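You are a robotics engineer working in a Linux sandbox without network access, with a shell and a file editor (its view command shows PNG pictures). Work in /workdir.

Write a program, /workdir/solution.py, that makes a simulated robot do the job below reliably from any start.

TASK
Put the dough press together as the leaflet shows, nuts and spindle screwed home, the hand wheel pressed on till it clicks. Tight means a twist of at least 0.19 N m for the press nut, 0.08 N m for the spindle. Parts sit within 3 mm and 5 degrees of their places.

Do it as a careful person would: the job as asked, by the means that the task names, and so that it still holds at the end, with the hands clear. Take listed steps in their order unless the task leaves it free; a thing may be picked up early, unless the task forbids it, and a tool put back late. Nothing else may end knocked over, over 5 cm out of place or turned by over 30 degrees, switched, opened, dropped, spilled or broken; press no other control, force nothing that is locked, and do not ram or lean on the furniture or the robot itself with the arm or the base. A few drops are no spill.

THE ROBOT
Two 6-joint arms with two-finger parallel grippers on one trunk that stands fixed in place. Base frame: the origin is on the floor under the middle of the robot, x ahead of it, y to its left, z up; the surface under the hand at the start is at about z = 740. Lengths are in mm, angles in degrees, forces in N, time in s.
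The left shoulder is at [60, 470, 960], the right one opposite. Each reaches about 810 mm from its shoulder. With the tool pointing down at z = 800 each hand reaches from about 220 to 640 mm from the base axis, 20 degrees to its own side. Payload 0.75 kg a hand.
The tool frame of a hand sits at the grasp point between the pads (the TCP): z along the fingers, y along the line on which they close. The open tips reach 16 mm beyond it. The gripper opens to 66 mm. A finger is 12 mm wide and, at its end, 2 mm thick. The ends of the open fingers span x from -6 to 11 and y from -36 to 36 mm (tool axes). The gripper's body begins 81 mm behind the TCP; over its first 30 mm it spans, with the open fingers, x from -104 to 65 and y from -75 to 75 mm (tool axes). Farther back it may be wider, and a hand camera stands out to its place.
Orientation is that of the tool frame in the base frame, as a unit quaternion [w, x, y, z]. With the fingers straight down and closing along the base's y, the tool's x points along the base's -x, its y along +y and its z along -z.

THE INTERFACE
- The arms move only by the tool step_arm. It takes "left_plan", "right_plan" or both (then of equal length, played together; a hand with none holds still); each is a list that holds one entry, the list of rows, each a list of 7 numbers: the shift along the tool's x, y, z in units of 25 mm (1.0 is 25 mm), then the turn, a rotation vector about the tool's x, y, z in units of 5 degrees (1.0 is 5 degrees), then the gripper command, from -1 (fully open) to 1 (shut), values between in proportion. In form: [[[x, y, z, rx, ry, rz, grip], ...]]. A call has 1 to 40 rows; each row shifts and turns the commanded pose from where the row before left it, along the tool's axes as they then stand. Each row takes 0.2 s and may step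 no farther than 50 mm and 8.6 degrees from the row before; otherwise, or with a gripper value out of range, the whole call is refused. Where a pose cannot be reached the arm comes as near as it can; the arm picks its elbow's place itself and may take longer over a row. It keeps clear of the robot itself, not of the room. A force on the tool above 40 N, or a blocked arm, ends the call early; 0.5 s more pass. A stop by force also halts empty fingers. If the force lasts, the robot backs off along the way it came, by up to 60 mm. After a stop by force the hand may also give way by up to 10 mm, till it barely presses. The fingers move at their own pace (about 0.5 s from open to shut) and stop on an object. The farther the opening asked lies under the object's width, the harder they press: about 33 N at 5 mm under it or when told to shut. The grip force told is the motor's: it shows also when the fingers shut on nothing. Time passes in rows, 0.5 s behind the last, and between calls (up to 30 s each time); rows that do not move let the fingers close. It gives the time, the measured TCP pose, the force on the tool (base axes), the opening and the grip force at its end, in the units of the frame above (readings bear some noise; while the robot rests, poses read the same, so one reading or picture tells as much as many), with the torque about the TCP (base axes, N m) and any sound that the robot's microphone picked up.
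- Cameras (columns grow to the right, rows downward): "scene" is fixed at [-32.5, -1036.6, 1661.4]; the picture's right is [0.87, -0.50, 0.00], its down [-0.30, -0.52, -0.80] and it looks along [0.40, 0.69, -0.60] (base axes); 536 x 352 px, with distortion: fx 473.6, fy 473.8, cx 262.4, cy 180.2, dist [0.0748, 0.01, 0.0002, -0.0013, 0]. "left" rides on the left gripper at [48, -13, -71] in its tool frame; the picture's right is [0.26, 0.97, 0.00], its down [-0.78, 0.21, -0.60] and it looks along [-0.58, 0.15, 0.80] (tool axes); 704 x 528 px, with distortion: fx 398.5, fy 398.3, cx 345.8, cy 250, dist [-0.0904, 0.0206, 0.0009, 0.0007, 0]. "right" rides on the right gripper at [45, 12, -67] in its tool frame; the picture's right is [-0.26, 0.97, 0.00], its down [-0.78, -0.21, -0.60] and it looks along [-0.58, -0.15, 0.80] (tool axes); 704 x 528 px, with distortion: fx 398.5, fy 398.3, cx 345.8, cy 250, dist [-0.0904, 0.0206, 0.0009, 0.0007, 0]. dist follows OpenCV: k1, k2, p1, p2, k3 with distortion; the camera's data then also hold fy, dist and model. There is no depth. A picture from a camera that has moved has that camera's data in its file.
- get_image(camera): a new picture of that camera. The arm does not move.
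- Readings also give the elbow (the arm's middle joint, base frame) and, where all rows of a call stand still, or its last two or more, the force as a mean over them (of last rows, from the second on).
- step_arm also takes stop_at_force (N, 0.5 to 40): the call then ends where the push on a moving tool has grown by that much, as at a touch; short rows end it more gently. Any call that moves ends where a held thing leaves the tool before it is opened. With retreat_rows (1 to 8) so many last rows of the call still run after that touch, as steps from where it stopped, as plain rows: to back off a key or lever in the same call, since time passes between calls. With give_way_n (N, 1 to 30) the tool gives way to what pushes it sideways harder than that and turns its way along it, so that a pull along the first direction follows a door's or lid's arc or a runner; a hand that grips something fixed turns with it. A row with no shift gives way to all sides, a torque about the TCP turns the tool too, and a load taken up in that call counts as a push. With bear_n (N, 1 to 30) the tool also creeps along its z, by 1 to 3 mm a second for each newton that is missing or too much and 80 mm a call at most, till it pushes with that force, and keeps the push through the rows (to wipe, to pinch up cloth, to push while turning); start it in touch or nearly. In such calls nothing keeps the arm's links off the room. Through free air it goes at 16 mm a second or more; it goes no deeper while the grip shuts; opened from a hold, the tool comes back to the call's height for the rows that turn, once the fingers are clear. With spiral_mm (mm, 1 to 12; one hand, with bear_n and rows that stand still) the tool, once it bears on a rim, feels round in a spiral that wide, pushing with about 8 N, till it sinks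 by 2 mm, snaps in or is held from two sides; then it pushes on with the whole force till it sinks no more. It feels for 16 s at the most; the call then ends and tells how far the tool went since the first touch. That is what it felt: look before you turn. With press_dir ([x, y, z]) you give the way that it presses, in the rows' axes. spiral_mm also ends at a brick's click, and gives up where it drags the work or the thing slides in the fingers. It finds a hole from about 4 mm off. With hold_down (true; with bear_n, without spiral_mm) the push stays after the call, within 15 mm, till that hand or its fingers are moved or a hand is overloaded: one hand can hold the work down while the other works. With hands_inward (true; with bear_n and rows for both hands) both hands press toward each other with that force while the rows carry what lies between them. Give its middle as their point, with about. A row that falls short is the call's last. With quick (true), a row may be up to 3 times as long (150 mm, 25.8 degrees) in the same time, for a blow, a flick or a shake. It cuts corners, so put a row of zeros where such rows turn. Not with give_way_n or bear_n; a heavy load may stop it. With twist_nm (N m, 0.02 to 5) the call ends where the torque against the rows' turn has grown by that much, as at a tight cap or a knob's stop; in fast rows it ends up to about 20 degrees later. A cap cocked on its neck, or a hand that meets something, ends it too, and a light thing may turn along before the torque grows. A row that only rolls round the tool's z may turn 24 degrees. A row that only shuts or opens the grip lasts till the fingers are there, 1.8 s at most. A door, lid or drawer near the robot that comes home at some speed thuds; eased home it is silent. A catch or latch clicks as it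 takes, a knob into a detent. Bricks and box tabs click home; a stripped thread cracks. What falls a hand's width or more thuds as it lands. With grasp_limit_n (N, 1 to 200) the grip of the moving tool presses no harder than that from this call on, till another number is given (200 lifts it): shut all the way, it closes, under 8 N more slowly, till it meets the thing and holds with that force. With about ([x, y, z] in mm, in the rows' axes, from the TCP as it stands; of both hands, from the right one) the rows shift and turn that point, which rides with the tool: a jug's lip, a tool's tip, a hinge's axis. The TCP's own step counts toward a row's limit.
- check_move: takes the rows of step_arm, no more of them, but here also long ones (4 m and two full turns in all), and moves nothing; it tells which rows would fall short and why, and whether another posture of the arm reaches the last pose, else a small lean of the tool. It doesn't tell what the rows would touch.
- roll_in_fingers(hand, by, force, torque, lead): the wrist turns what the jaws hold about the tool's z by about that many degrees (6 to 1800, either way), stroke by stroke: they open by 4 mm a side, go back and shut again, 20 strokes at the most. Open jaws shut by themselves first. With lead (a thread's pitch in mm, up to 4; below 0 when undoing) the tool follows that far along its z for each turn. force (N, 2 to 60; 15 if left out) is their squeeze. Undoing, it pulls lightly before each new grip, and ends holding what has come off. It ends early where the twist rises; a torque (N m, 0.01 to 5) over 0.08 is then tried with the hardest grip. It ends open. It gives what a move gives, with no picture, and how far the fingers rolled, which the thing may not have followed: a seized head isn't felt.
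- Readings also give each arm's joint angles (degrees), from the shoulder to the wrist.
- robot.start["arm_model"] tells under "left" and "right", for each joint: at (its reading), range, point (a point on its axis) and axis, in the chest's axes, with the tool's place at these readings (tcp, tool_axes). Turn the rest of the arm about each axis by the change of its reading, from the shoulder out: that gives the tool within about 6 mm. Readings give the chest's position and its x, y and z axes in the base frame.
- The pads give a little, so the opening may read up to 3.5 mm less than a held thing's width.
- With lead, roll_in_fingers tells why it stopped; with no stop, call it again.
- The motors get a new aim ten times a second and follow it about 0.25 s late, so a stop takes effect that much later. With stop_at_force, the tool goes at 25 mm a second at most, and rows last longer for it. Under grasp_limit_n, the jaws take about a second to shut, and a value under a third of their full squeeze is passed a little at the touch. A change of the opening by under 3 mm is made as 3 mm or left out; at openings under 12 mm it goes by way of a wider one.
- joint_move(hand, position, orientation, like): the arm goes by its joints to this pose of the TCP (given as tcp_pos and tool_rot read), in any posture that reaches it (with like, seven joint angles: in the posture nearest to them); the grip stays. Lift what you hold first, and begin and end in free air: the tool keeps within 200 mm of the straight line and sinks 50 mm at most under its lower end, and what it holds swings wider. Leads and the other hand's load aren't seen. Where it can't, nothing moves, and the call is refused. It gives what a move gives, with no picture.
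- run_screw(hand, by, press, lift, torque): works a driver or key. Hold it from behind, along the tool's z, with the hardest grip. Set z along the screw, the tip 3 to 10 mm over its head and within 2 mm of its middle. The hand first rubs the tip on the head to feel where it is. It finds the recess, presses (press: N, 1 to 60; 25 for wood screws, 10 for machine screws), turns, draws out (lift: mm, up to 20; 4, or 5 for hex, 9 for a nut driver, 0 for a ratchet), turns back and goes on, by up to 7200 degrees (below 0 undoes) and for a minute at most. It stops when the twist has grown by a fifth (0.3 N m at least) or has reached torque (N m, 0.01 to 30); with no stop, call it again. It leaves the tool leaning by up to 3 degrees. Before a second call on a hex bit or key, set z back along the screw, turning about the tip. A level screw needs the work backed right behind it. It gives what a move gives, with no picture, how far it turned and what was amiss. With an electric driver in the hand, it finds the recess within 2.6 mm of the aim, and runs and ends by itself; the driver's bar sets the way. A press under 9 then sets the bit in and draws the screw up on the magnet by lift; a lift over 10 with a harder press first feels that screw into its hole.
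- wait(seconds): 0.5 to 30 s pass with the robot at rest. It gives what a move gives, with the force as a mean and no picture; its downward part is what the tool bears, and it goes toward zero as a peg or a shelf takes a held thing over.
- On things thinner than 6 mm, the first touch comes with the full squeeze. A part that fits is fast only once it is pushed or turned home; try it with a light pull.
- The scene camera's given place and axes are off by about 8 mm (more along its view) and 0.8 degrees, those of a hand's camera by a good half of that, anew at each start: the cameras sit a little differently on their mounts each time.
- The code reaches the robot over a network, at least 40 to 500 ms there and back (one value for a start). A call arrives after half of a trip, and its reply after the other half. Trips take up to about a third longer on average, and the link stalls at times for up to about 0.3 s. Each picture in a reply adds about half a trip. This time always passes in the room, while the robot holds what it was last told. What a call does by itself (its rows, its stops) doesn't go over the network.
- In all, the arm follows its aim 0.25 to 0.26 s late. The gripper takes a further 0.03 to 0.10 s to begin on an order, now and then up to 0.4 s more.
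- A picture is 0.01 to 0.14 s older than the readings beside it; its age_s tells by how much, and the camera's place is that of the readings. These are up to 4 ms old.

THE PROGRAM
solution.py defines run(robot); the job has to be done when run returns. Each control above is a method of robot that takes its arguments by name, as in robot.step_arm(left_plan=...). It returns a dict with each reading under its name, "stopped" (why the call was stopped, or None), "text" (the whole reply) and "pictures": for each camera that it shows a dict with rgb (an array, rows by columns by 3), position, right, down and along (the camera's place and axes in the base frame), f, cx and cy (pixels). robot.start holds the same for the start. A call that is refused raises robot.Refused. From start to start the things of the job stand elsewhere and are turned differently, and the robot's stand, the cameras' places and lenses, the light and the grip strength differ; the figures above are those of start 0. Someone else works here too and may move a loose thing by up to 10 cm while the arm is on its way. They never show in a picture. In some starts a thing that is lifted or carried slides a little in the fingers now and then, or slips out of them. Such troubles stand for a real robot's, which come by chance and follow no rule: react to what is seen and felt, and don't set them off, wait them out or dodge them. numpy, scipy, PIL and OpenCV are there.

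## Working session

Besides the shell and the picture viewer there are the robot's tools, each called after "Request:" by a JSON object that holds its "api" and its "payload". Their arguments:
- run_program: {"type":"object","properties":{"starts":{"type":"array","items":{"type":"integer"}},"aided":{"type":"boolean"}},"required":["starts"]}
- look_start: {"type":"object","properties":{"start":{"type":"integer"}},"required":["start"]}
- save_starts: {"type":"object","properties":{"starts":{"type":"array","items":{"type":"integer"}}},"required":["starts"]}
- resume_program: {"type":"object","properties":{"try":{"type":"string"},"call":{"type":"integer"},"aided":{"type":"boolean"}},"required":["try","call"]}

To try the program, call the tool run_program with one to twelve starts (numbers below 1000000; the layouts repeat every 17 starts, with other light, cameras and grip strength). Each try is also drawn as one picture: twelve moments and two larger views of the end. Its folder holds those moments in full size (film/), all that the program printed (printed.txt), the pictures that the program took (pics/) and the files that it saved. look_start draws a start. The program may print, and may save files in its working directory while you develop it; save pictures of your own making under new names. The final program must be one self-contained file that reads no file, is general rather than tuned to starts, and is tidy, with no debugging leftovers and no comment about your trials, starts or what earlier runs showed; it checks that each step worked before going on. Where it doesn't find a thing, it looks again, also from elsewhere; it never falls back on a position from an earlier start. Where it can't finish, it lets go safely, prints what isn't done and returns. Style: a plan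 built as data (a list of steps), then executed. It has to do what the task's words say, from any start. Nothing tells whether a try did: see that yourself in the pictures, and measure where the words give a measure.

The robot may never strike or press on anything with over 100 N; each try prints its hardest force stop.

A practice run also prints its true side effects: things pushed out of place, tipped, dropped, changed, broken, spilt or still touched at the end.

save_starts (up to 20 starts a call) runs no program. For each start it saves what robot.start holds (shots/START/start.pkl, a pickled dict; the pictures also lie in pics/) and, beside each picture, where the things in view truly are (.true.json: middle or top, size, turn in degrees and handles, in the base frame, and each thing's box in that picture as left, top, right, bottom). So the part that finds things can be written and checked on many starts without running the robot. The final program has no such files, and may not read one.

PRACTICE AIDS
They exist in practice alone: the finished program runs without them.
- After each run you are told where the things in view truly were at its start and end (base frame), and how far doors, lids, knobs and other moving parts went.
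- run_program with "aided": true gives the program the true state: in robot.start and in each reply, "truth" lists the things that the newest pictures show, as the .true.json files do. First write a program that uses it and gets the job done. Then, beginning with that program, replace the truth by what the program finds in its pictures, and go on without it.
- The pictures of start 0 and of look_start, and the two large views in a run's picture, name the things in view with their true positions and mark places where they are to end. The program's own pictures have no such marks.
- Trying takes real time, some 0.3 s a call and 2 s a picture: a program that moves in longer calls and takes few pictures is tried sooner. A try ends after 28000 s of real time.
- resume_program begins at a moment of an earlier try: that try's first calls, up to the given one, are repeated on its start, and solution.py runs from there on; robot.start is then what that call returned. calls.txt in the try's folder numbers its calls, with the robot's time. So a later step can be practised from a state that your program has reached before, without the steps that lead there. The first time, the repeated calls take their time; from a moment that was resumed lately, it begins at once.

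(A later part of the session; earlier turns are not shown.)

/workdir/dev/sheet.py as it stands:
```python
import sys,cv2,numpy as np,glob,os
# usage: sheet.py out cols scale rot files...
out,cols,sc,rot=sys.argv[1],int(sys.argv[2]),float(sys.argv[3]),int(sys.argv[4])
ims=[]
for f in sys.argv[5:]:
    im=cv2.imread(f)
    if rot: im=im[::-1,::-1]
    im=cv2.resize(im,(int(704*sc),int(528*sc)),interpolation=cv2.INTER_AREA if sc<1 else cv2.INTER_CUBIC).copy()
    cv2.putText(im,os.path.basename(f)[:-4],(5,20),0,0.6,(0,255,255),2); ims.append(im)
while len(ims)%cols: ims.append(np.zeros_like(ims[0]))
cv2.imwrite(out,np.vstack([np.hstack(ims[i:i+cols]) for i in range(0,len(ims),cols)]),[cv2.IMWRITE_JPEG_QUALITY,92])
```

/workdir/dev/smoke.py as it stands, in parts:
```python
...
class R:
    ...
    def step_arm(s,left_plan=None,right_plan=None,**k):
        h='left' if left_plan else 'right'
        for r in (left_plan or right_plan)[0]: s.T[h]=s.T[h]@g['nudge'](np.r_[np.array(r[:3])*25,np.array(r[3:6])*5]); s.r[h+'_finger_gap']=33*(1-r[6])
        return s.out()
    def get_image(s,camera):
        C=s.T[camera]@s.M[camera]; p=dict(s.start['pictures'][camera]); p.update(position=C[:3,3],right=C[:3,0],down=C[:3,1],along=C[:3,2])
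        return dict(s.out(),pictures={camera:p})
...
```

View /workdir/runs/041_start105/film.png

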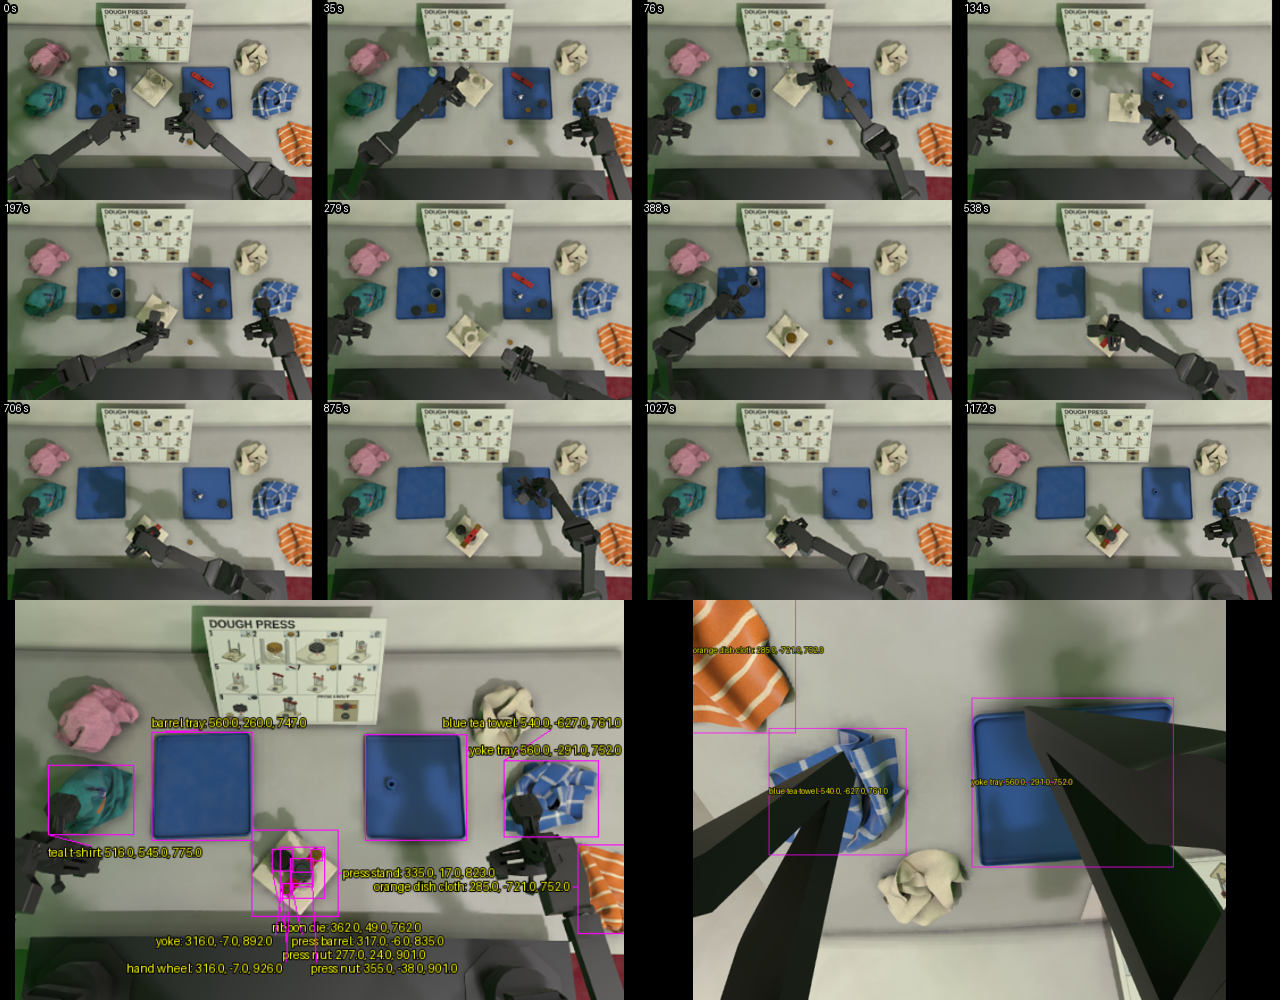

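```bash
cd /workdir; ls runs/041_start98 runs/041_start98/film; grep -n "def tighten" -A75 solution.py | head -170
```

```text
runs/041_start98:
calls.txt
film
film.png
pics
printed.txt
solution.py

runs/041_start98/film:
00_0s.png
01_51s.png
02_116s.png
03_185s.png
04_296s.png
05_466s.png
06_658s.png
07_867s.png
08_1075s.png
09_1329s.png
10_1638s.png
11_1931s.png
2149:def tighten(arm, part, enough):
2150-    """Turns on in small steps, until the twist is enough or the pads slip; gives the twist that the wrist bore."""
2151-    clamp(arm, part)
2152-    twists, most = [0, 0], 0
2153-    for _ in range(10):
2154-        arm.roll(1.5 if twists[-1] > enough - 0.05 else 3)
2155-        twists.append(arm.twist)
2156-        most = max(most, np.mean(twists[-3:]))
2157-        if most > enough or np.mean(twists[-2:]) < most - 0.06:
2158-            break
2159-    arm.set_opening(part.holds[0].opening)
2160-    return most
2161-
2162-
2163-def screw_in(bench, seat, thread):
2164-    """Starts a part on its thread, and screws it down stroke by stroke until it is tight."""
2165-    part = bench.parts[seat.part]
2166-    if part.seat is None:
2167-        arm = fetch(bench, part, shift(z=seat.stop) @ seat.place, seat.turns)
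2168-        goal = lower_in(bench, arm, seat)
2169-        release(bench, arm, seat, goal, short_of(arm, goal))
2170-    arm, hold = bench.arms['right'], part.holds[0]
2171-    arm.opening = hold.opening
2172-    bench.go(arm, pointing(arm.hand, apply(bench.gauge.stand @ part.seat, (0, 0, hold.height + 45)), 0, -HALF_STROKE))
2173-    surround(bench, arm, part, hold.pad[0])
2174-    heights, twists = [], []
2175-    for _ in range(int(1.5 * seat.entry / thread.pitch) + 8):
2176-        heights.append((part.seat - seat.place)[2, 3])
2177-        clamp(arm, part)
2178-        if heights[-1] > max(heights[0] - 1, 3):
2179-            arm.budge(np.array([0, 0, -2.0]))
2180-        free = arm.roll(HALF_STROKE - arm.rolled, 23.5 if heights[-1] > thread.pitch + 1 else 8, twist_nm=0.12)
2181-        arm.set_opening(hold.opening)
2182-        bench.touch_stand()
2183-        sag = TABLE + seat.place[2, 3] + hold.height + hold.pad[1] - arm.pose[2, 3]
2184-        if sag > 2.5:
2185-            arm.glide(shift(z=sag + 1) @ arm.pose, 0.1, free=False)
2186-        arm.roll(-HALF_STROKE - arm.rolled)
2187-        surround(bench, arm, part, hold.pad[0] if free else 3.5)
2188-        if free:
2189-            continue
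2190-        twists.append(tighten(arm, part, thread.twist + 0.13))
2191-        if (part.seat - seat.place)[2, 3] > 3.5 and twists.pop() > 0.18:
2192-            arm.roll(-arm.rolled)
2193-            clamp(arm, part)
2194-            arm.roll(-HALF_STROKE)
2195-        elif twists and max(twists) > thread.twist + (0.13, 0.06, 0.03, 0)[min(len(twists), 4) - 1]:
2196-            arm.glide(shift(z=40) @ arm.pose, 0.15, free=False)
2197-            bench.touch_stand()
2198-            watch(bench, arm, part, seat.place, seated)
2199-            part.seat = seat.place
2200-            print('The %s is home, with a twist of %.2f N m at the wrist.' % (part.name, max(twists)))
2201-            return
2202-    raise Trouble('the %s does not come tight' % part.name)
2203-
2204-
2205-def press_on(bench, seat):
2206-    """Presses a part on until it clicks: in the fingers, or with their tips if it is on already."""
2207-    part, arm = bench.parts[seat.part], bench.arms['right']
2208-    clicks = sum(one.clicks for one in bench.arms.values())
2209-    if part.seat is None:
2210-        arm = fetch(bench, part, seat.place, seat.turns)
2211-        goal = lower_in(bench, arm, seat)
2212-        arm.press(32)
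2213-        release(bench, arm, seat, goal)
2214-    else:
2215-        arm.opening = 0
2216-        tips = pointing(arm.hand, apply(bench.gauge.stand @ part.seat, (0, 0, part.shape.height))) @ shift(-3.7, 0, -15.5)
2217-        bench.go(arm, shift(z=25) @ tips)
2218-        arm.creep(tips, (12, 4, -1))
2219-        arm.press(36)
2220-        arm.glide(shift(z=40) @ arm.pose, 0.15, free=False)
2221-        arm.set_opening(FULL_OPENING)
2222-    watch(bench, arm, part, part.seat, lambda off: norm(off[:2]) < 3)
2223-    if sum(one.clicks for one in bench.arms.values()) == clicks:
2224-        raise Trouble('the %s has not clicked' % part.name)
```

```bash
cd /workdir; head -c 1500 runs/041_start98/calls.txt; echo; grep -n "twist_nm" runs/041_start98/calls.txt | cut -c1-220 | head -60; ls runs/041_start98/pics | head; ls runs/041_start98/pics | wc -l
```

```text
1 0.9 s joint_move
2 2.1 s step_arm
3 5.3 s step_arm
4 6.9 s step_arm
5 7.2 s get_image
6 8.9 s step_arm
7 9.2 s get_image
8 10.9 s step_arm
9 11.2 s get_image
10 14.9 s step_arm
11 15.8 s joint_move
12 17.0 s step_arm
13 20.0 s step_arm
14 21.5 s step_arm
15 21.8 s get_image
16 23.5 s step_arm
17 23.8 s get_image
18 25.5 s step_arm
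19 25.8 s get_image
20 29.2 s step_arm
21 32.2 s step_arm
22 32.5 s get_image
23 35.3 s step_arm
24 35.5 s get_image
25 39.2 s step_arm
26 39.5 s get_image
27 43.3 s step_arm
28 43.5 s get_image
29 47.2 s step_arm
30 47.5 s get_image
31 50.9 s step_arm
32 51.2 s get_image
33 53.7 s step_arm
34 54.0 s get_image
35 56.5 s step_arm
36 56.8 s get_image
37 59.1 s step_arm
38 59.4 s get_image
39 61.7 s step_arm
40 62.0 s get_image
41 69.0 s step_arm
42 72.2 s step_arm
43 72.5 s get_image
44 76.0 s step_arm
45 76.2 s get_image
46 79.7 s step_arm
47 80.0 s get_image
48 83.9 s step_arm
49 84.2 s get_image
50 88.1 s step_arm
51 88.4 s get_image
52 90.7 s step_arm
53 91.0 s get_image
54 93.5 s step_arm
55 93.8 s get_image
56 96.2 s step_arm
57 96.4 s get_image
58 98.8 s step_arm
59 99.0 s get_image
60 116.1 s step_arm
61 116.4 s get_image
62 119.3 s step_arm
63 119.6 s get_image
64 122.5 s step_arm
65 124.0 s step_arm
66 125.6 s step_arm
67 127.4 s step_arm
68 129.2 s step_arm
69 130.9 s step_arm
70 132.8 s step_arm
71 134.6 s step_arm
72 136.3 s step_arm
73 138.1 s step_arm
74 139.9 s step_arm
75 141.6 s step_arm
76 143.4 s step_arm
77 145.0 s step_arm
78 1
000_left.json
000_left.png
000_right.json
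000_right.png
000_scene.json
000_scene.png
006_left.json
006_left.png
008_left.json
008_left.png
400
```

```bash
cd /workdir; grep -n "def clamp" -B2 -A22 solution.py; grep -n "def surround" -A40 solution.py; grep -n "def roll" -A22 solution.py; grep -n "def twist" -B2 -A12 solution.py; grep -n "self.twist" solution.py; grep -n "Thread(" solution.py
```

```text
2140-
2141-
2142:def clamp(arm, part):
2143-    arm.set_opening(0)
2144-    if abs(arm.gap - part.holds[0].width + 1) > 4:
2145-        arm.set_opening(part.holds[0].opening)
2146-        raise Trouble('the fingers do not hold the %s' % part.name)
2147-
2148-
2149-def tighten(arm, part, enough):
2150-    """Turns on in small steps, until the twist is enough or the pads slip; gives the twist that the wrist bore."""
2151-    clamp(arm, part)
2152-    twists, most = [0, 0], 0
2153-    for _ in range(10):
2154-        arm.roll(1.5 if twists[-1] > enough - 0.05 else 3)
2155-        twists.append(arm.twist)
2156-        most = max(most, np.mean(twists[-3:]))
2157-        if most > enough or np.mean(twists[-2:]) < most - 0.06:
2158-            break
2159-    arm.set_opening(part.holds[0].opening)
2160-    return most
2161-
2162-
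2163-def screw_in(bench, seat, thread):
2164-    """Starts a part on its thread, and screws it down stroke by stroke until it is tight."""
2122:def surround(bench, arm, part, aside):
2123-    """Measures how high a screwed part stands, and brings the open fingers round it, with its axis aside of theirs."""
2124-    hold, last = part.holds[0], arm.pose
2125-    pose, off = watch(bench, arm, part, part.seat, lambda off: norm(off[:2]) < 4)
2126-    part.seat = shift(z=off[2]) @ part.seat
2127-    tool = within_reach(arm.hand, pointing(arm.hand, apply(pose, (0, 0, hold.height)), 0, arm.rolled)) @ shift(-aside, 0, -hold.pad[1])
2128-    if norm(arm.miss(tool)) > 12:
2129-        if norm(arm.miss(tool)[:2]) > 5 or norm(between(last, arm.pose)) > 5:
2130-            bench.go(arm, shift(z=35) @ tool)
2131-            return surround(bench, arm, part, aside)
2132-        arm.glide(shift(z=part.shape.height - hold.height + 8) @ tool, 0.1)
2133-        arm.creep(tool, (10, 4, 0.5))
2134-    for _ in range(2):
2135-        miss = arm.miss(tool)
2136-        if norm(miss[:2]) > 12:
2137-            raise Trouble('the fingers do not get round the %s' % part.name)
2138-        if norm(miss[:2]) > 1.2 or abs(miss[2]) > 1.8:
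2139-            arm.budge(0.7 * miss)
2140-
2141-
2142-def clamp(arm, part):
2143-    arm.set_opening(0)
2144-    if abs(arm.gap - part.holds[0].width + 1) > 4:
2145-        arm.set_opening(part.holds[0].opening)
2146-        raise Trouble('the fingers do not hold the %s' % part.name)
2147-
2148-
2149-def tighten(arm, part, enough):
2150-    """Turns on in small steps, until the twist is enough or the pads slip; gives the twist that the wrist bore."""
2151-    clamp(arm, part)
2152-    twists, most = [0, 0], 0
2153-    for _ in range(10):
2154-        arm.roll(1.5 if twists[-1] > enough - 0.05 else 3)
2155-        twists.append(arm.twist)
2156-        most = max(most, np.mean(twists[-3:]))
2157-        if most > enough or np.mean(twists[-2:]) < most - 0.06:
2158-            break
2159-    arm.set_opening(part.holds[0].opening)
2160-    return most
2161-
2162-
799:    def roll(self, angle, step=23.5, **options):
800-        """Turns the wrist about the tool's z; a positive angle screws in."""
801-        angles = np.linspace(0, -SIDE[self.hand] * angle, int(np.ceil(abs(angle) / step)) + 1)[1:]
802-        return self.send(self.command + np.outer(angles, np.eye(6)[5]), **options)
803-
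804-    @property
805:    def rolled(self):
806-        return -SIDE[self.hand] * self.command[5]
807-
808-    @property
809-    def twist(self):
810-        """The torque with which the wrist screws in."""
811-        return -self.pose[:3, 2] @ self.reply[self.hand + '_wrist_torque']
812-
813-    def set_opening(self, opening, **options):
814-        self.opening = opening
815-        return self.send([self.command] * 3, **options)
816-
817-    def feel(self, force, width):
818-        """Bears down and feels round for an opening.  The arm is left without strain, so that it does not spring aside."""
819-        if self.send([self.command] * 3, bear_n=force, spiral_mm=width, press_dir=(-self.pose[2, :3]).tolist()):
820-            self.forget_command()
821-            self.regain()
822-
823-
824-# ---------------------------------------------------------------- what the readings are off by
825-
826-JOINT_DOUBT, MOUNT_DOUBT = (1, 0.45, 0.45, 3, 1.5, 3), (4, 4, 8, 0.5, 0.5, 0.5)
827-CAMERA_NOISE = spread([0.7] * 3, [0.2] * 3)
807-
808-    @property
809:    def twist(self):
810-        """The torque with which the wrist screws in."""
811-        return -self.pose[:3, 2] @ self.reply[self.hand + '_wrist_torque']
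812-
813-    def set_opening(self, opening, **options):
814-        self.opening = opening
815-        return self.send([self.command] * 3, **options)
816-
817-    def feel(self, force, width):
818-        """Bears down and feels round for an opening.  The arm is left without strain, so that it does not spring aside."""
819-        if self.send([self.command] * 3, bear_n=force, spiral_mm=width, press_dir=(-self.pose[2, :3]).tolist()):
820-            self.forget_command()
821-            self.regain()
2252:    ('screw the first nut home', screw_in, on_stud('first nut', 1), Thread(1, 0.19)),
2253:    ('screw the second nut home', screw_in, on_stud('second nut', -1), Thread(1, 0.19)),
2254:    ('screw the spindle home', screw_in, Seat('spindle', on_axis(SPINDLE_FOOT), POST_TOP + YOKE_TOP - SPINDLE_FOOT, 14), Thread(3, 0.08)),
```

```bash
cd /workdir; awk '{printf "%s:%s:%s  ", $1,$2,substr($4,1,1)} END{print ""}' runs/041_start98/calls.txt | fold -w 4000 | tail -n 3 | cut -c1-4000; cat runs/041_start98/printed.txt; cat runs/041_start98/pics/600_right.json 2>/dev/null | head -30; ls runs/041_start98/pics | grep png | tail -100 | tr '\n' ' '
```

```text
22:698.5:s  323:699.8:s  324:701.2:s  325:702.6:s  326:705.3:s  327:705.6:g  328:710.7:s  329:714.1:s  330:716.1:s  331:718.0:s  332:719.8:s  333:721.6:s  334:723.3:s  335:727.5:s  336:727.8:g  337:731.4:s  338:731.6:g  339:734.1:s  340:736.0:s  341:737.8:s  342:739.4:s  343:740.9:s  344:741.2:g  345:742.8:s  346:744.2:s  347:745.6:s  348:747.0:s  349:748.3:s  350:749.7:s  351:751.1:s  352:761.8:w  353:763.2:s  354:764.6:s  355:766.0:s  356:767.3:s  357:778.1:w  358:779.5:s  359:790.2:w  360:801.0:w  361:811.8:w  362:822.5:w  363:833.3:w  364:834.7:s  365:845.4:w  366:846.8:s  367:847.9:w  368:849.3:s  369:852.2:s  370:855.0:s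  371:855.3:g  372:858.6:s  373:859.6:j  374:863.5:s  375:865.5:s  376:866.5:j  377:869.5:s  378:871.3:s  379:873.0:s  380:874.8:s  381:876.4:s  382:878.0:s  383:883.1:s  384:883.4:g  385:886.9:s  386:887.2:g  387:889.6:s  388:891.7:s  389:893.5:s  390:895.1:s  391:896.7:s  392:896.9:g  393:898.6:s  394:900.0:s  395:901.3:s  396:902.7:s  397:904.1:s  398:905.5:s  399:915.6:w  400:917.0:s  401:918.4:s  402:919.7:s  403:921.1:s  404:922.5:s  405:923.8:s  406:925.9:s  407:927.5:s  408:929.4:s  409:930.8:s  410:932.2:s  411:935.7:s  412:936.0:g  413:939.2:s  414:940.2:j  415:946.0:s  416:947.0:j  417:949.4:s  418:951.2:s  419:952.9:s  420:954.7:s  421:956.5:s  422:958.2:s  423:963.6:s  424:963.9:g  425:967.8:s  426:968.1:g  427:970.7:s  428:972.9:s  429:974.7:s  430:976.2:s  431:977.8:s  432:979.4:s  433:979.6:g  434:981.4:s  435:982.8:s  436:984.1:s  437:985.5:s  438:987.0:s  439:988.3:w  440:989.7:s  441:991.0:s  442:992.4:s  443:993.8:s  444:995.1:s  445:997.0:s  446:998.7:s  447:1000.3:s  448:1002.4:s  449:1003.8:s  450:1005.2:s  451:1009.0:s  452:1009.2:g  453:1012.5:s  454:1013.5:j  455:1019.8:s  456:1020.8:j  457:1023.4:s  458:1025.4:s  459:1027.2:s  460:1028.9:s  461:1030.7:s  462:1032.5:s  463:1036.8:s  464:1037.1:g  465:1040.5:s  466:1040.8:g  467:1043.2:s  468:1045.0:s  469:1046.8:s  470:1048.3:s  471:1048.6:g  472:1050.2:s  473:1051.6:s  474:1053.0:s  475:1054.6:s  476:1055.9:s  477:1057.3:s  478:1068.1:w  479:1073.4:s  480:1075.0:s  481:1077.7:s  482:1079.1:s  483:1080.5:s  484:1082.0:s  485:1084.8:s  486:1085.0:g  487:1091.1:s  488:1094.5:s  489:1094.7:g  490:1098.3:s  491:1098.6:g  492:1101.0:s  493:1102.7:s  494:1104.3:s  495:1105.9:s  496:1108.0:s  497:1108.3:g  498:1113.6:s  499:1113.9:g  500:1116.7:s  501:1117.0:g  502:1119.1:s  503:1120.7:s  504:1122.2:s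  505:1124.2:s  506:1124.5:g  507:1127.2:s  508:1128.8:s  509:1131.7:s  510:1132.0:g  511:1135.9:s  512:1136.2:g  513:1139.5:s  514:1141.0:s  515:1141.3:g  516:1145.0:s  517:1145.2:g  518:1148.7:s  519:1149.0:g  520:1152.9:s  521:1153.2:g  522:1157.0:s  523:1157.3:g  524:1159.8:s  525:1160.1:g  526:1162.6:s  527:1162.9:g  528:1165.2:s  529:1165.5:g  530:1168.0:s  531:1168.2:g  532:1182.8:s  533:1183.0:g  534:1185.8:s  535:1186.1:g  536:1188.1:s  537:1189.9:s  538:1191.5:s  539:1193.1:s  540:1194.6:s  541:1196.2:s  542:1196.5:g  543:1202.5:s  544:1204.0:s  545:1205.6:s  546:1207.2:s  547:1209.2:s  548:1210.8:s  549:1213.5:s  550:1217.3:s  551:1218.9:s  552:1219.2:g  553:1222.8:s  554:1223.1:g  555:1226.5:s  556:1226.8:g  557:1230.7:s  558:1231.0:g  559:1234.8:s  560:1235.1:g  561:1237.4:s  562:1237.7:g  563:1240.2:s  564:1240.5:g  565:1242.8:s  566:1243.1:g  567:1245.5:s  568:1245.7:g  569:1256.7:s  570:1257.0:g  571:1260.0:s  572:1260.3:g  573:1262.4:s  574:1264.2:s  575:1265.7:s  576:1267.3:s  577:1268.9:s  578:1270.4:s  579:1272.6:s  580:1272.9:g  581:1277.9:s  582:1278.2:g  583:1280.7:s  584:1281.0:g  585:1283.1:s  586:1284.6:s  587:1286.2:s  588:1287.8:s  589:1289.3:s  590:1291.3:s  591:1302.9:s  592:1303.2:g  593:1306.6:s  594:1307.6:j  595:1311.6:s  596:1311.8:g  597:1314.5:s  598:1314.8:g  599:1316.9:s  600:1318.5:s  601:1320.0:s  602:1322.0:s  603:1328.7:s  604:1329.0:g  605:1330.9:s  606:1334.1:s  607:1335.1:j  608:1342.2:s  609:1342.5:g  610:1345.3:s  611:1346.9:s  612:1348.7:s  613:1350.4:s  614:1352.0:s  615:1353.6:s  616:1357.6
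:s  617:1359.1:s  618:1362.7:s  619:1363.0:g  620:1365.0:s  621:1366.6:s  622:1368.1:s  623:1372.3:s  624:1373.7:s  625:1377.2:s  626:1377.5:g  627:1379.5:s  628:1383.4:s  629:1385.0:s  630:1388.6:s  631:1388.8:g  632:1390.8:s  633:1394.8:s  634:1396.4:s  635:1400.0:s  636:1400.3:g  637:1402.2:s  638:1405.9:s  639:1407.5:s  640:1411.0:s  641:1411.3:g  642:1413.2:s  643:1414.8:s  644:1418.8:s  645:1420.4:s  646:1423.9:s  647:1424.2:g  648:1426.2:s  649:1433.9:s  650:1435.5:s  651:1438.5:s  652:1438.8:g  653:1440.7:s  654:1442.2:s  655:1443.8:s  656:1444.8:s  657:1445.8:s  658:1446.7:s  659:1447.7:s  660:1449.4:s  661:1451.0:s  662:1452.2:s  663:1453.7:s  664:1454.7:s  665:1455.0:g  666:1456.9:s  667:1458.5:s  668:1460.1:s  669:1461.0:s  670:1462.0:s  671:1463.0:s  672:1464.0:s  673:1465.0:s  674:1466.6:s  675:1468.2:s  676:1469.3:s  677:1470.9:s  678:1471.9:s  679:1472.2:g  680:1474.1:s  681:1475.3:s  682:1476.2:s  683:1477.2:s  684:1478.2:s  685:1479.1:s  686:1480.5:s  687:1483.7:s  688:1483.9:g  689:1485.4:j  690:1491.4:s  691:1491.6:g  692:1494.9:s  693:1495.2:g  694:1497.3:s  695:1499.1:s  696:1500.6:s  697:1502.2:s  698:1503.8:s  699:1505.3:s  700:1507.5:s  701:1507.8:g  702:1513.2:s  703:1513.5:g  704:1516.2:s  705:1516.5:g  706:1518.4:s  707:1519.9:s  708:1521.5:s  709:1523.1:s  710:1524.7:s  711:1526.4:s  712:1531.4:s  713:1531.7:g  714:1533.4:s  715:1536.5:s  716:1537.5:j  717:1543.1:s  718:1543.4:g  719:1546.5:s  720:1548.0:s  721:1549.6:s  722:1551.2:s  723:1552.7:s  724:1554.3:s  725:1555.9:s  726:1557.5:s  727:1561.5:s  728:1563.1:s  729:1566.7:s  730:1566.9:g  731:1568.8:s  732:1570.4:s  733:1574.3:s  734:1575.9:s  735:1579.5:s  736:1579.8:g  737:1581.7:s  738:1585.9:s  739:1587.4:s  740:1591.0:s  741:1591.3:g  742:1593.2:s  743:1597.6:s  744:1599.0:s  745:1602.7:s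  746:1603.0:g  747:1604.9:s  748:1608.9:s  749:1610.5:s  750:1614.0:s  751:1614.3:g  752:1616.3:s  753:1617.8:s  754:1619.4:s  755:1623.8:s  756:1625.3:s  757:1628.9:s  758:1629.2:g  759:1631.3:s  760:1632.8:s  761:1634.4:s  762:1638.3:s  763:1639.8:s  764:1643.1:s  765:1643.4:g  766:1645.4:s  767:1647.0:s  768:1648.6:s  769:1649.5:s  770:1650.5:s  771:1651.5:s  772:1653.1:s  773:1656.0:s  774:1656.3:g  775:1658.5:j  776:1667.2:s  777:1672.0:s  778:1672.3:g  779:1675.7:s  780:1675.9:g  781:1678.4:s  782:1680.4:s  783:1681.9:s  784:1683.5:s  785:1685.1:s  786:1687.2:s  787:1687.5:g  788:1691.8:s  789:1692.0:g  790:1695.3:s  791:1697.1:s  792:1700.0:s  793:1700.3:g  794:1707.7:s  795:1707.9:g  796:1711.1:s  797:1711.5:g  798:1713.8:s  799:1715.7:s  800:1717.5:s  801:1719.0:s  802:1720.6:s  803:1723.0:s  804:1723.3:g  805:1732.3:s  806:1734.1:s  807:1734.4:g  808:1737.1:s  809:1737.4:g  810:1739.5:s  811:1741.0:s  812:1742.6:s  813:1744.6:s  814:1747.7:s  815:1747.9:g  816:1749.8:s  817:1753.2:s  818:1754.2:j  819:1763.0:s  820:1767.7:s  821:1768.0:g  822:1770.7:s  823:1772.9:s  824:1774.8:s  825:1776.6:s  826:1778.2:s  827:1779.8:s  828:1781.3:s  829:1782.9:s  830:1786.9:s  831:1788.4:s  832:1792.0:s  833:1792.3:g  834:1794.2:s  835:1795.8:s  836:1797.3:s  837:1800.9:s  838:1802.3:s  839:1806.0:s  840:1806.3:g  841:1808.2:s  842:1814.2:s  843:1815.6:s  844:1819.3:s  845:1819.5:g  846:1821.5:s  847:1823.0:s  848:1824.6:s  849:1829.0:s  850:1830.5:s  851:1834.1:s  852:1834.4:g  853:1836.4:s  854:1838.0:s  855:1839.6:s  856:1848.3:s  857:1849.7:s  858:1852.0:s  859:1852.3:g  860:1854.2:s  861:1855.8:s  862:1857.4:s  863:1858.3:s  864:1859.3:s  865:1860.7:s  866:1863.7:s  867:1863.9:g  868:1865.3:j  869:1874.0:s  870:1876.6:s  871:1876.9:g  872:1880.0:s  873:1880.2:g  874:1882.3:s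  875:1884.3:s  876:1885.9:s  877:1887.5:s  878:1889.0:s  879:1891.0:s  880:1893.2:s  881:1893.4:g  882:1898.7:s  883:1899.0:g  884:1901.8:s  885:1902.1:g  886:1904.2:s  887:1905.8:s  888:1907.3:s  889:1908.9:s  890:1910.9:s  891:1911.2:g  892:1913.2:s  893:1914.6:s  894:1916.0:s  895:1917.3:s  896:1918.7:s  897:1920.1:s  898:1921.5:s  899:1923.0:s  900:1926.0:s  901:1926.3:g  902:19
30.6:s  
The first nut is home, with a twist of 0.24 N m at the wrist.
The second nut is home, with a twist of 0.37 N m at the wrist.
The spindle is home, with a twist of 0.22 N m at the wrist.
The hand wheel has clicked on.
The press is put together.
437_left.png 443_left.png 464_left.png 476_left.png 479_left.png 486_left.png 505_left.png 518_left.png 520_left.png 525_left.png 541_left.png 544_right.png 546_right.png 552_right.png 554_right.png 556_right.png 561_right.png 566_right.png 568_right.png 571_right.png 573_right.png 575_right.png 577_right.png 579_right.png 581_right.png 583_right.png 585_right.png 587_right.png 589_right.png 591_right.png 599_right.png 609_right.png 611_right.png 613_right.png 615_right.png 617_right.png 619_right.png 621_right.png 623_right.png 625_right.png 628_right.png 630_right.png 638_right.png 640_right.png 642_right.png 650_right.png 654_right.png 656_right.png 663_right.png 668_right.png 678_right.png 685_right.png 690_right.png 696_right.png 701_right.png 707_right.png 712_right.png 725_right.png 739_right.png 749_right.png 752_right.png 754_right.png 762_right.png 764_right.png 766_right.png 774_right.png 779_right.png 792_right.png 798_right.png 803_right.png 808_right.png 813_right.png 820_right.png 828_right.png 837_right.png 841_right.png 843_right.png 850_right.png 852_right.png 856_right.png 858_right.png 860_right.png 867_right.png 871_right.png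 873_right.png 879_right.png 885_right.png 897_right.png 904_right.png 909_right.png 917_right.png 924_right.png 932_right.png 936_right.png 938_right.png 946_right.png 948_right.png 950_right.png 956_right.png 967_right.png 
```

```bash
cd /workdir; cat runs/041_start98/pics/690_right.json | head -c 700; echo; grep -n "get_image" runs/041_start98/calls.txt | awk -F: '{print $2}' | awk '{print $1}' | tail -62 | tr '\n' ' '; echo; ls runs/041_start98/pics | grep png | tail -62 | sed 's/_right.png//' | tr '\n' ' '; grep -n "nut" solution.py | head -20
```

```text
{"position": [282.0, 49.1, 988.3], "right": [0.5807, -0.811, 0.07], "down": [-0.6774, -0.4337, 0.5942], "along": [-0.4515, -0.3925, -0.8013], "f": 398.5, "cx": 345.8, "cy": 250.0, "fy": 398.3, "dist": [-0.0904, 0.0206, 0.0009, 0.0007, 0], "model": "radial", "age_s": 0.031}
566 568 570 572 580 582 584 592 596 598 604 609 619 626 631 636 641 647 652 665 679 688 691 693 701 703 705 713 718 730 736 741 746 751 758 765 774 778 780 787 789 793 795 797 804 807 809 815 821 833 840 845 852 859 867 871 873 881 883 885 891 901 
623 625 628 630 638 640 642 650 654 656 663 668 678 685 690 696 701 707 712 725 739 749 752 754 762 764 766 774 779 792 798 803 808 813 820 828 837 841 843 850 852 856 858 860 867 871 873 879 885 897 904 909 917 924 932 936 938 946 948 950 956 967 990:                    more=[at_tips(25.4, 7), at_tips(25.4, 13)]) for name in ('first nut', 'second nut')],
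1741:    """One hand bears down and the other pulls up, for a minute or two.  True if it comes away."""
1983:COVERED_BY = {'noodle die': 'barrel', 'ribbon die': 'first nut', 'barrel': 'yoke', 'piston': 'yoke', 'yoke': 'first nut'}
2252:    ('screw the first nut home', screw_in, on_stud('first nut', 1), Thread(1, 0.19)),
2253:    ('screw the second nut home', screw_in, on_stud('second nut', -1), Thread(1, 0.19)),
```

```bash
cd /workdir; P=runs/041_start98/pics; python dev/sheet.py /tmp/nut98.png 3 0.75 1 $P/707_right.png $P/712_right.png $P/725_right.png $P/739_right.png $P/749_right.png $P/828_right.png; sed -n 985,992p solution.py; grep -n "^def at_tips" -A8 solution.py; grep -n "^class Hold" -A14 solution.py; grep -n "Hold = " -A3 solution.py
```

```text
            Thing('piston', PISTON, 'left', Hold(16, 56, (3.5, 8)), more=[Hold(16, 40, (3.5, 12)), Hold(43, 5, (3.5, 11))]),
            Thing('barrel', BARREL, 'left', Hold(51, 40, (3, 5)), least=0.6, more=[Hold(51, 29, (3.5, 8))]),
            Thing('yoke', YOKE, 'right', Hold(26, 7.5, (3.5, 11), turns=HALF_TURNS), Hold(24, 17, (3.5, 12.5)), least=0.6),
            Thing('hand wheel', WHEEL, 'right', wheel, more=[wheel._replace(height=11, pad=(3.5, 13), play=7)]),
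            *[Thing(name, NUT, 'right', Hold(25.4, 9.5, (1.5, 11), UPRIGHT), Hold(25.4, 9.5, (3.5, 11)),
                    more=[at_tips(25.4, 7), at_tips(25.4, 13)]) for name in ('first nut', 'second nut')],
            Thing('spindle', SPINDLE, 'right', Hold(22, 37, (1.5, 11), UPRIGHT), Hold(22, 36, (3, 9), np.arange(55, 71, 5)),
                  least=0.4, more=[Hold(11.6, 14, (3.5, 11)), at_tips(10, 51)])]
947:Hold = namedtuple('Hold', 'width height pad tilts turns play', defaults=[np.arange(-25, 71, 5), ANY_TURN, 10])
948-Hold.opening = property(lambda hold: hold.width + hold.play)
949-
950-
```

View /tmp/nut98.png

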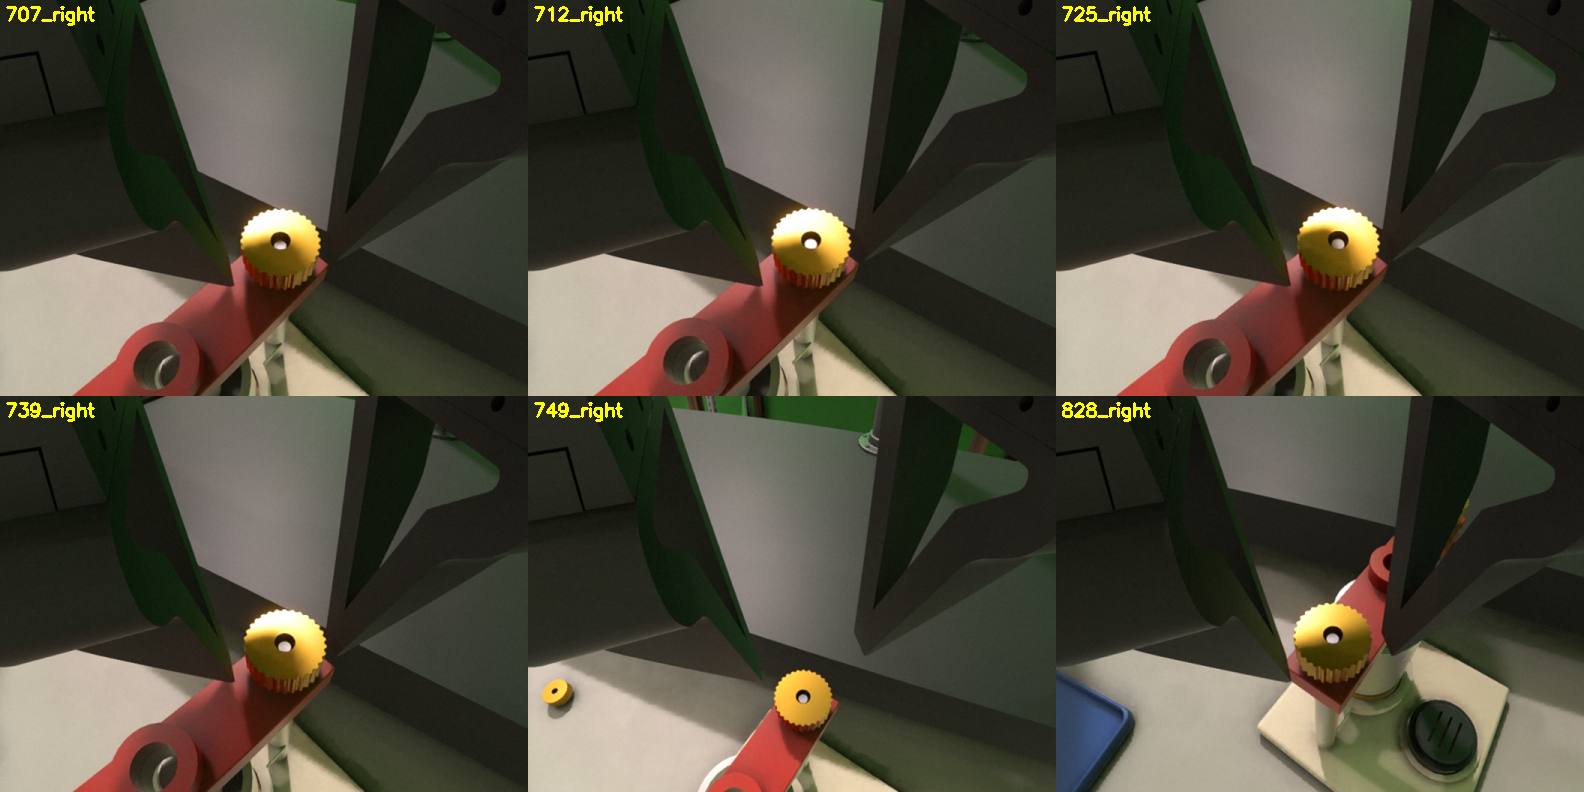

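```bash
cd /workdir; cp solution.py final_e41.py; cat > solution.py <<'EOF'
import numpy as np
from scipy.spatial.transform import Rotation

OPEN = 1 - 2 * 35.4 / 66


def run(robot):
    def twist(r):
        w, x, y, z = r['right_tool_rot']
        return -Rotation.from_quat([x, y, z, w]).as_matrix()[:, 2] @ np.array(r['right_wrist_torque'])

    def row(grip, rz=0, dx=0, dy=0, dz=0, n=1):
        return robot.step_arm(right_plan=[[[dx / 25 / n, dy / 25 / n, dz / 25 / n, 0, 0, rz / 5 / n, grip]] * n])

    def truth():
        r = robot.get_image(camera='right')
        return [(t.get('name'), {k: v for k, v in t.items() if k in ('turn', 'turn_deg', 'middle', 'turned')}) for t in r.get('truth', []) if 'nut' in str(t.get('name')) or 'stand' in str(t.get('name'))] or r.get('truth')

    def series(label, grip, step, count):
        out = []
        for _ in range(count):
            r = row(grip, step)
            out.append('%.2f@%.1f' % (twist(r), r['right_joint angles'][-1]))
        print(label, ' '.join(out), 'gap', r['right_finger_gap'], 'grip', r['right_gripper_force'], 'F', r['right_contact_force'])

    print(truth())
    row(OPEN, -15, n=3)
    series('free', OPEN, 2, 6)
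    row(OPEN, -12, n=3)
    for k in range(3):
        r = row(1, n=3)
        print('clamped', r['right_finger_gap'], r['right_gripper_force'], r['right_contact_force'], twist(r))
        series('held', 1, 1.5, 16)
        row(OPEN, n=3)
        row(OPEN, -24, n=4)
        print(truth())
EOF
```

```text
(no output)
```

Request:
{"api": "resume_program", "payload": {"try": "041_start98", "call": 686, "aided": true}}

```text
start 98: the program ran to its end; ended at 1552 s after 69 calls; force stops 3, the hardest at 40 N; side effects: none; picture: runs/042_start98/film.png
truly, at the start (base frame, mm): press stand middle [411.0, -28.0, 823.0], turned -68.0 degrees; ribbon die middle [450.0, 304.0, 752.0], turned 111.0 degrees; noodle die middle [488.0, 188.0, 752.0], turned -1.0 degrees; press barrel middle [595.0, 271.0, 773.0], turned -29.0 degrees; piston middle [396.0, 203.0, 776.0], turned 41.0 degrees; yoke middle [605.0, -167.0, 755.0], turned -92.0 degrees; press nut middle [412.0, -229.0, 751.0], turned -53.0 degrees; press nut middle [271.0, -241.0, 747.0], turned -91.0 degrees; spindle middle [524.0, -380.0, 754.0], turned 145.0 degrees; hand wheel middle [505.0, -303.0, 752.0], turned 113.0 degrees; yoke tray middle [516.0, -280.0, 752.0], turned -92.0 degrees; barrel tray middle [509.0, 231.0, 747.0], turned -89.0 degrees
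truly, at the end (base frame, mm): press stand middle [294.0, 34.0, 823.0], turned 166.0 degrees; ribbon die middle [303.0, 74.0, 762.0], turned -13.0 degrees; noodle die middle [287.0, 4.0, 803.0], turned 48.0 degrees; press barrel middle [287.0, 3.0, 835.0], turned -55.0 degrees; piston middle [286.0, 3.0, 843.0], turned 14.0 degrees; yoke middle [288.0, 5.0, 892.0], turned -14.0 degrees; press nut middle [239.0, 17.0, 901.0], turned -54.0 degrees; press nut middle [271.0, -241.0, 747.0], turned -91.0 degrees; spindle middle [516.0, -388.0, 754.0], turned -137.0 degrees; hand wheel middle [501.0, -310.0, 752.0], turned 114.0 degrees; teal t-shirt middle [466.0, 545.0, 775.0], its own corners (two of the hem, then the upper outer ends) [[532.0, 541.0, 741.0], [474.0, 540.0, 741.0], [431.0, 640.0, 741.0], [521.0, 467.0, 746.0]], the middle of its top edge [379.0, 546.0, 748.0], 19% lying open; barrel tray middle [518.0, 231.0, 747.0], turned -87.0 degrees; yoke tray middle [512.0, -289.0, 752.0], turned -91.0 degrees
[('press stand', {}), ('press nut', {}), ('press nut', {})]
free 0.04@-160.1 0.00@-158.0 -0.01@-155.7 -0.01@-153.6 0.04@-152.1 0.01@-150.2 gap 35.3 grip 0.0 F [0.0, 1.1, -0.1]
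clamped 24.8 33.6 [-2.4, -8.6, -0.9] -0.07602101354014723
held 0.17@-161.5 0.30@-160.7 0.31@-159.1 0.27@-157.5 0.26@-155.7 0.21@-154.1 0.21@-152.8 0.23@-150.9 0.13@-149.0 0.17@-147.8 0.06@-145.4 0.12@-144.5 0.12@-143.1 0.23@-142.1 0.19@-140.8 0.28@-139.4 gap 24.2 grip 32.4 F [4.8, 11.0, 4.3]
[('press stand', {}), ('press nut', {}), ('press nut', {})]
clamped 24.8 32.8 [-3.1, -7.6, 0.6] 0.01775088262223768
held 0.24@-161.7 0.28@-161.0 0.31@-159.2 0.30@-157.7 0.39@-156.5 0.28@-154.5 0.21@-152.7 0.25@-151.4 0.22@-149.7 0.14@-148.0 0.16@-146.6 0.17@-144.9 0.00@-142.5 0.09@-141.4 0.15@-140.3 0.17@-138.9 gap 24.2 grip 33.0 F [1.3, 3.2, -0.3]
[('press stand', {}), ('press nut', {}), ('press nut', {})]
clamped 24.5 33.2 [-2.3, -5.7, -0.1] 0.016348162065577775
held 0.23@-161.6 0.32@-161.1 0.37@-159.6 0.34@-157.9 0.33@-156.3 0.29@-154.5 0.32@-153.1 0.23@-151.4 0.29@-149.9 0.27@-148.4 0.16@-146.3 0.20@-144.8 0.18@-143.2 0.14@-141.6 0.04@-139.7 0.10@-138.6 gap 24.5 grip 33.0 F [1.6, 4.7, 0.2]
[('press stand', {}), ('press nut', {}), ('press nut', {})]
```

```bash
cd /workdir; cp final_e41.py solution.py; cmp solution.py runs/041_start98/solution.py && echo "identical to the validated build"; python -m py_compile solution.py && echo compiles; grep -n -i -E "dbg|debug|todo|trial|truth|open\(|pickle|imwrite|\.save|layout|earlier" solution.py; grep -n "print(" solution.py; grep -n "^import\|^from" solution.py; sed -n 1,22p solution.py; sed -n 2228,2298p solution.py
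```

```text
identical to the validated build
compiles
2200:            print('The %s is home, with a twist of %.2f N m at the wrist.' % (part.name, max(twists)))
2225:    print('The %s has clicked on.' % part.name)
2265:        print('Trying to %s: %s' % (name, trouble))
2298:    print('Not done: ' + '; '.join(step[0] for step in steps) if steps else 'The press is put together.')
6:from collections import Counter, namedtuple
7:from contextlib import suppress
8:from functools import cached_property
9:from itertools import islice
11:import cv2
12:import numpy as np
"""Puts the dough press together as its leaflet shows.

Lengths are in mm and angles in degrees; poses are 4 x 4 matrices.  Things are found by fitting their
edges in the hand cameras' pictures, and the same fits teach the program how far each arm's readings are off.
"""
from collections import Counter, namedtuple
from contextlib import suppress
from functools import cached_property
from itertools import islice

import cv2
import numpy as np

cv2.setNumThreads(1)
norm = np.linalg.norm


# ---------------------------------------------------------------- poses

def turn(axis, angle):
    """Rotation about the x (0), y (1) or z (2) axis; angle may be an array."""
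    c, s = np.cos(np.radians(angle)), np.sin(np.radians(angle))
# ---------------------------------------------------------------- the plan

def on_axis(z):
    return shift(0, POST_Y, z)


def on_stud(name, side):
    return Seat(name, shift(side * POST_X, POST_Y, POST_TOP + YOKE_BAR), STUD_TOP - POST_TOP - YOKE_BAR, 6.5)


PLAN = [
    ('check the hand cameras', check_cameras),
    ('look over the left side', survey, 'left'),
    ('look over the right side', survey, 'right'),
    ('slide the stand within reach', bring_stand_near),
    ('look over the right side again', survey, 'right'),
    ('look over the left side again', survey, 'left'),
    ('lay the noodle die in the cradle', lay_in, Seat('noodle die', on_axis(LEDGE), 4)),
    ('lay the ribbon die in its ring', lay_in, Seat('ribbon die', shift(0, RING_Y, RING_FLOOR), RING_TOP - RING_FLOOR, turns=HALF_TURNS)),
    ('set the barrel on the die', lay_in, Seat('barrel', on_axis(LEDGE + DIE_BODY), 5, 0, 'noodle die')),
    ('put the piston in the barrel', lay_in, Seat('piston', on_axis(LEDGE + DIE_TOP), 54.5, 5, 'barrel', rub=False, fall=5)),
    ('free the yoke if it is stuck', free_yoke),
    ('put the yoke on the studs', lay_in, Seat('yoke', on_axis(POST_TOP), STUD_TOP - POST_TOP, turns=HALF_TURNS)),
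    ('put its tray back if it was moved', put_tray_back, 'right'),
    ('screw the first nut home', screw_in, on_stud('first nut', 1), Thread(1, 0.19)),
    ('screw the second nut home', screw_in, on_stud('second nut', -1), Thread(1, 0.19)),
    ('screw the spindle home', screw_in, Seat('spindle', on_axis(SPINDLE_FOOT), POST_TOP + YOKE_TOP - SPINDLE_FOOT, 14), Thread(3, 0.08)),
    ('press the hand wheel on', press_on, Seat('hand wheel', on_axis(SPINDLE_FOOT + COLLAR_TOP), SPINDLE_TOP - COLLAR_TOP, 3)),
]
TRIES = 5


def attempt(bench, name, action, *arguments):
    try:
        action(bench, *arguments)
        return True
    except (Trouble, bench.robot.Refused, np.linalg.LinAlgError) as trouble:
        print('Trying to %s: %s' % (name, trouble))
        return False


def seats(step):
    return [item for item in step if isinstance(item, Seat)]


def undone(bench, done):
    """The steps that are still to do, or to do again since their part has come off."""
    done -= {step[0] for step in PLAN for seat in seats(step) if bench.parts[seat.part].seat is None}
    return [step for step in PLAN if step[0] not in done]


def clear_hands(bench):
    for arm in bench.arms.values():
        if arm.held:
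            put_away(bench, arm)
        if arm.opening == 0:
            arm.set_opening(min(arm.gap + 10, FULL_OPENING))
    for arm in bench.arms.values():
        bench.park(arm)


def run(robot):
    bench, done, failures = Bench(robot), set(), Counter()
    while (steps := undone(bench, done)) and failures[steps[0][0]] < (1 if bench.is_late else TRIES):
        if attempt(bench, *steps[0]):
            done.add(steps[0][0])
        else:
            failures[steps[0][0]] += 1
            attempt(bench, 'look the press over', review, seats(steps[0]))
    any(attempt(bench, 'clear the hands', clear_hands) for _ in range(TRIES))
    print('Not done: ' + '; '.join(step[0] for step in steps) if steps else 'The press is put together.')
```

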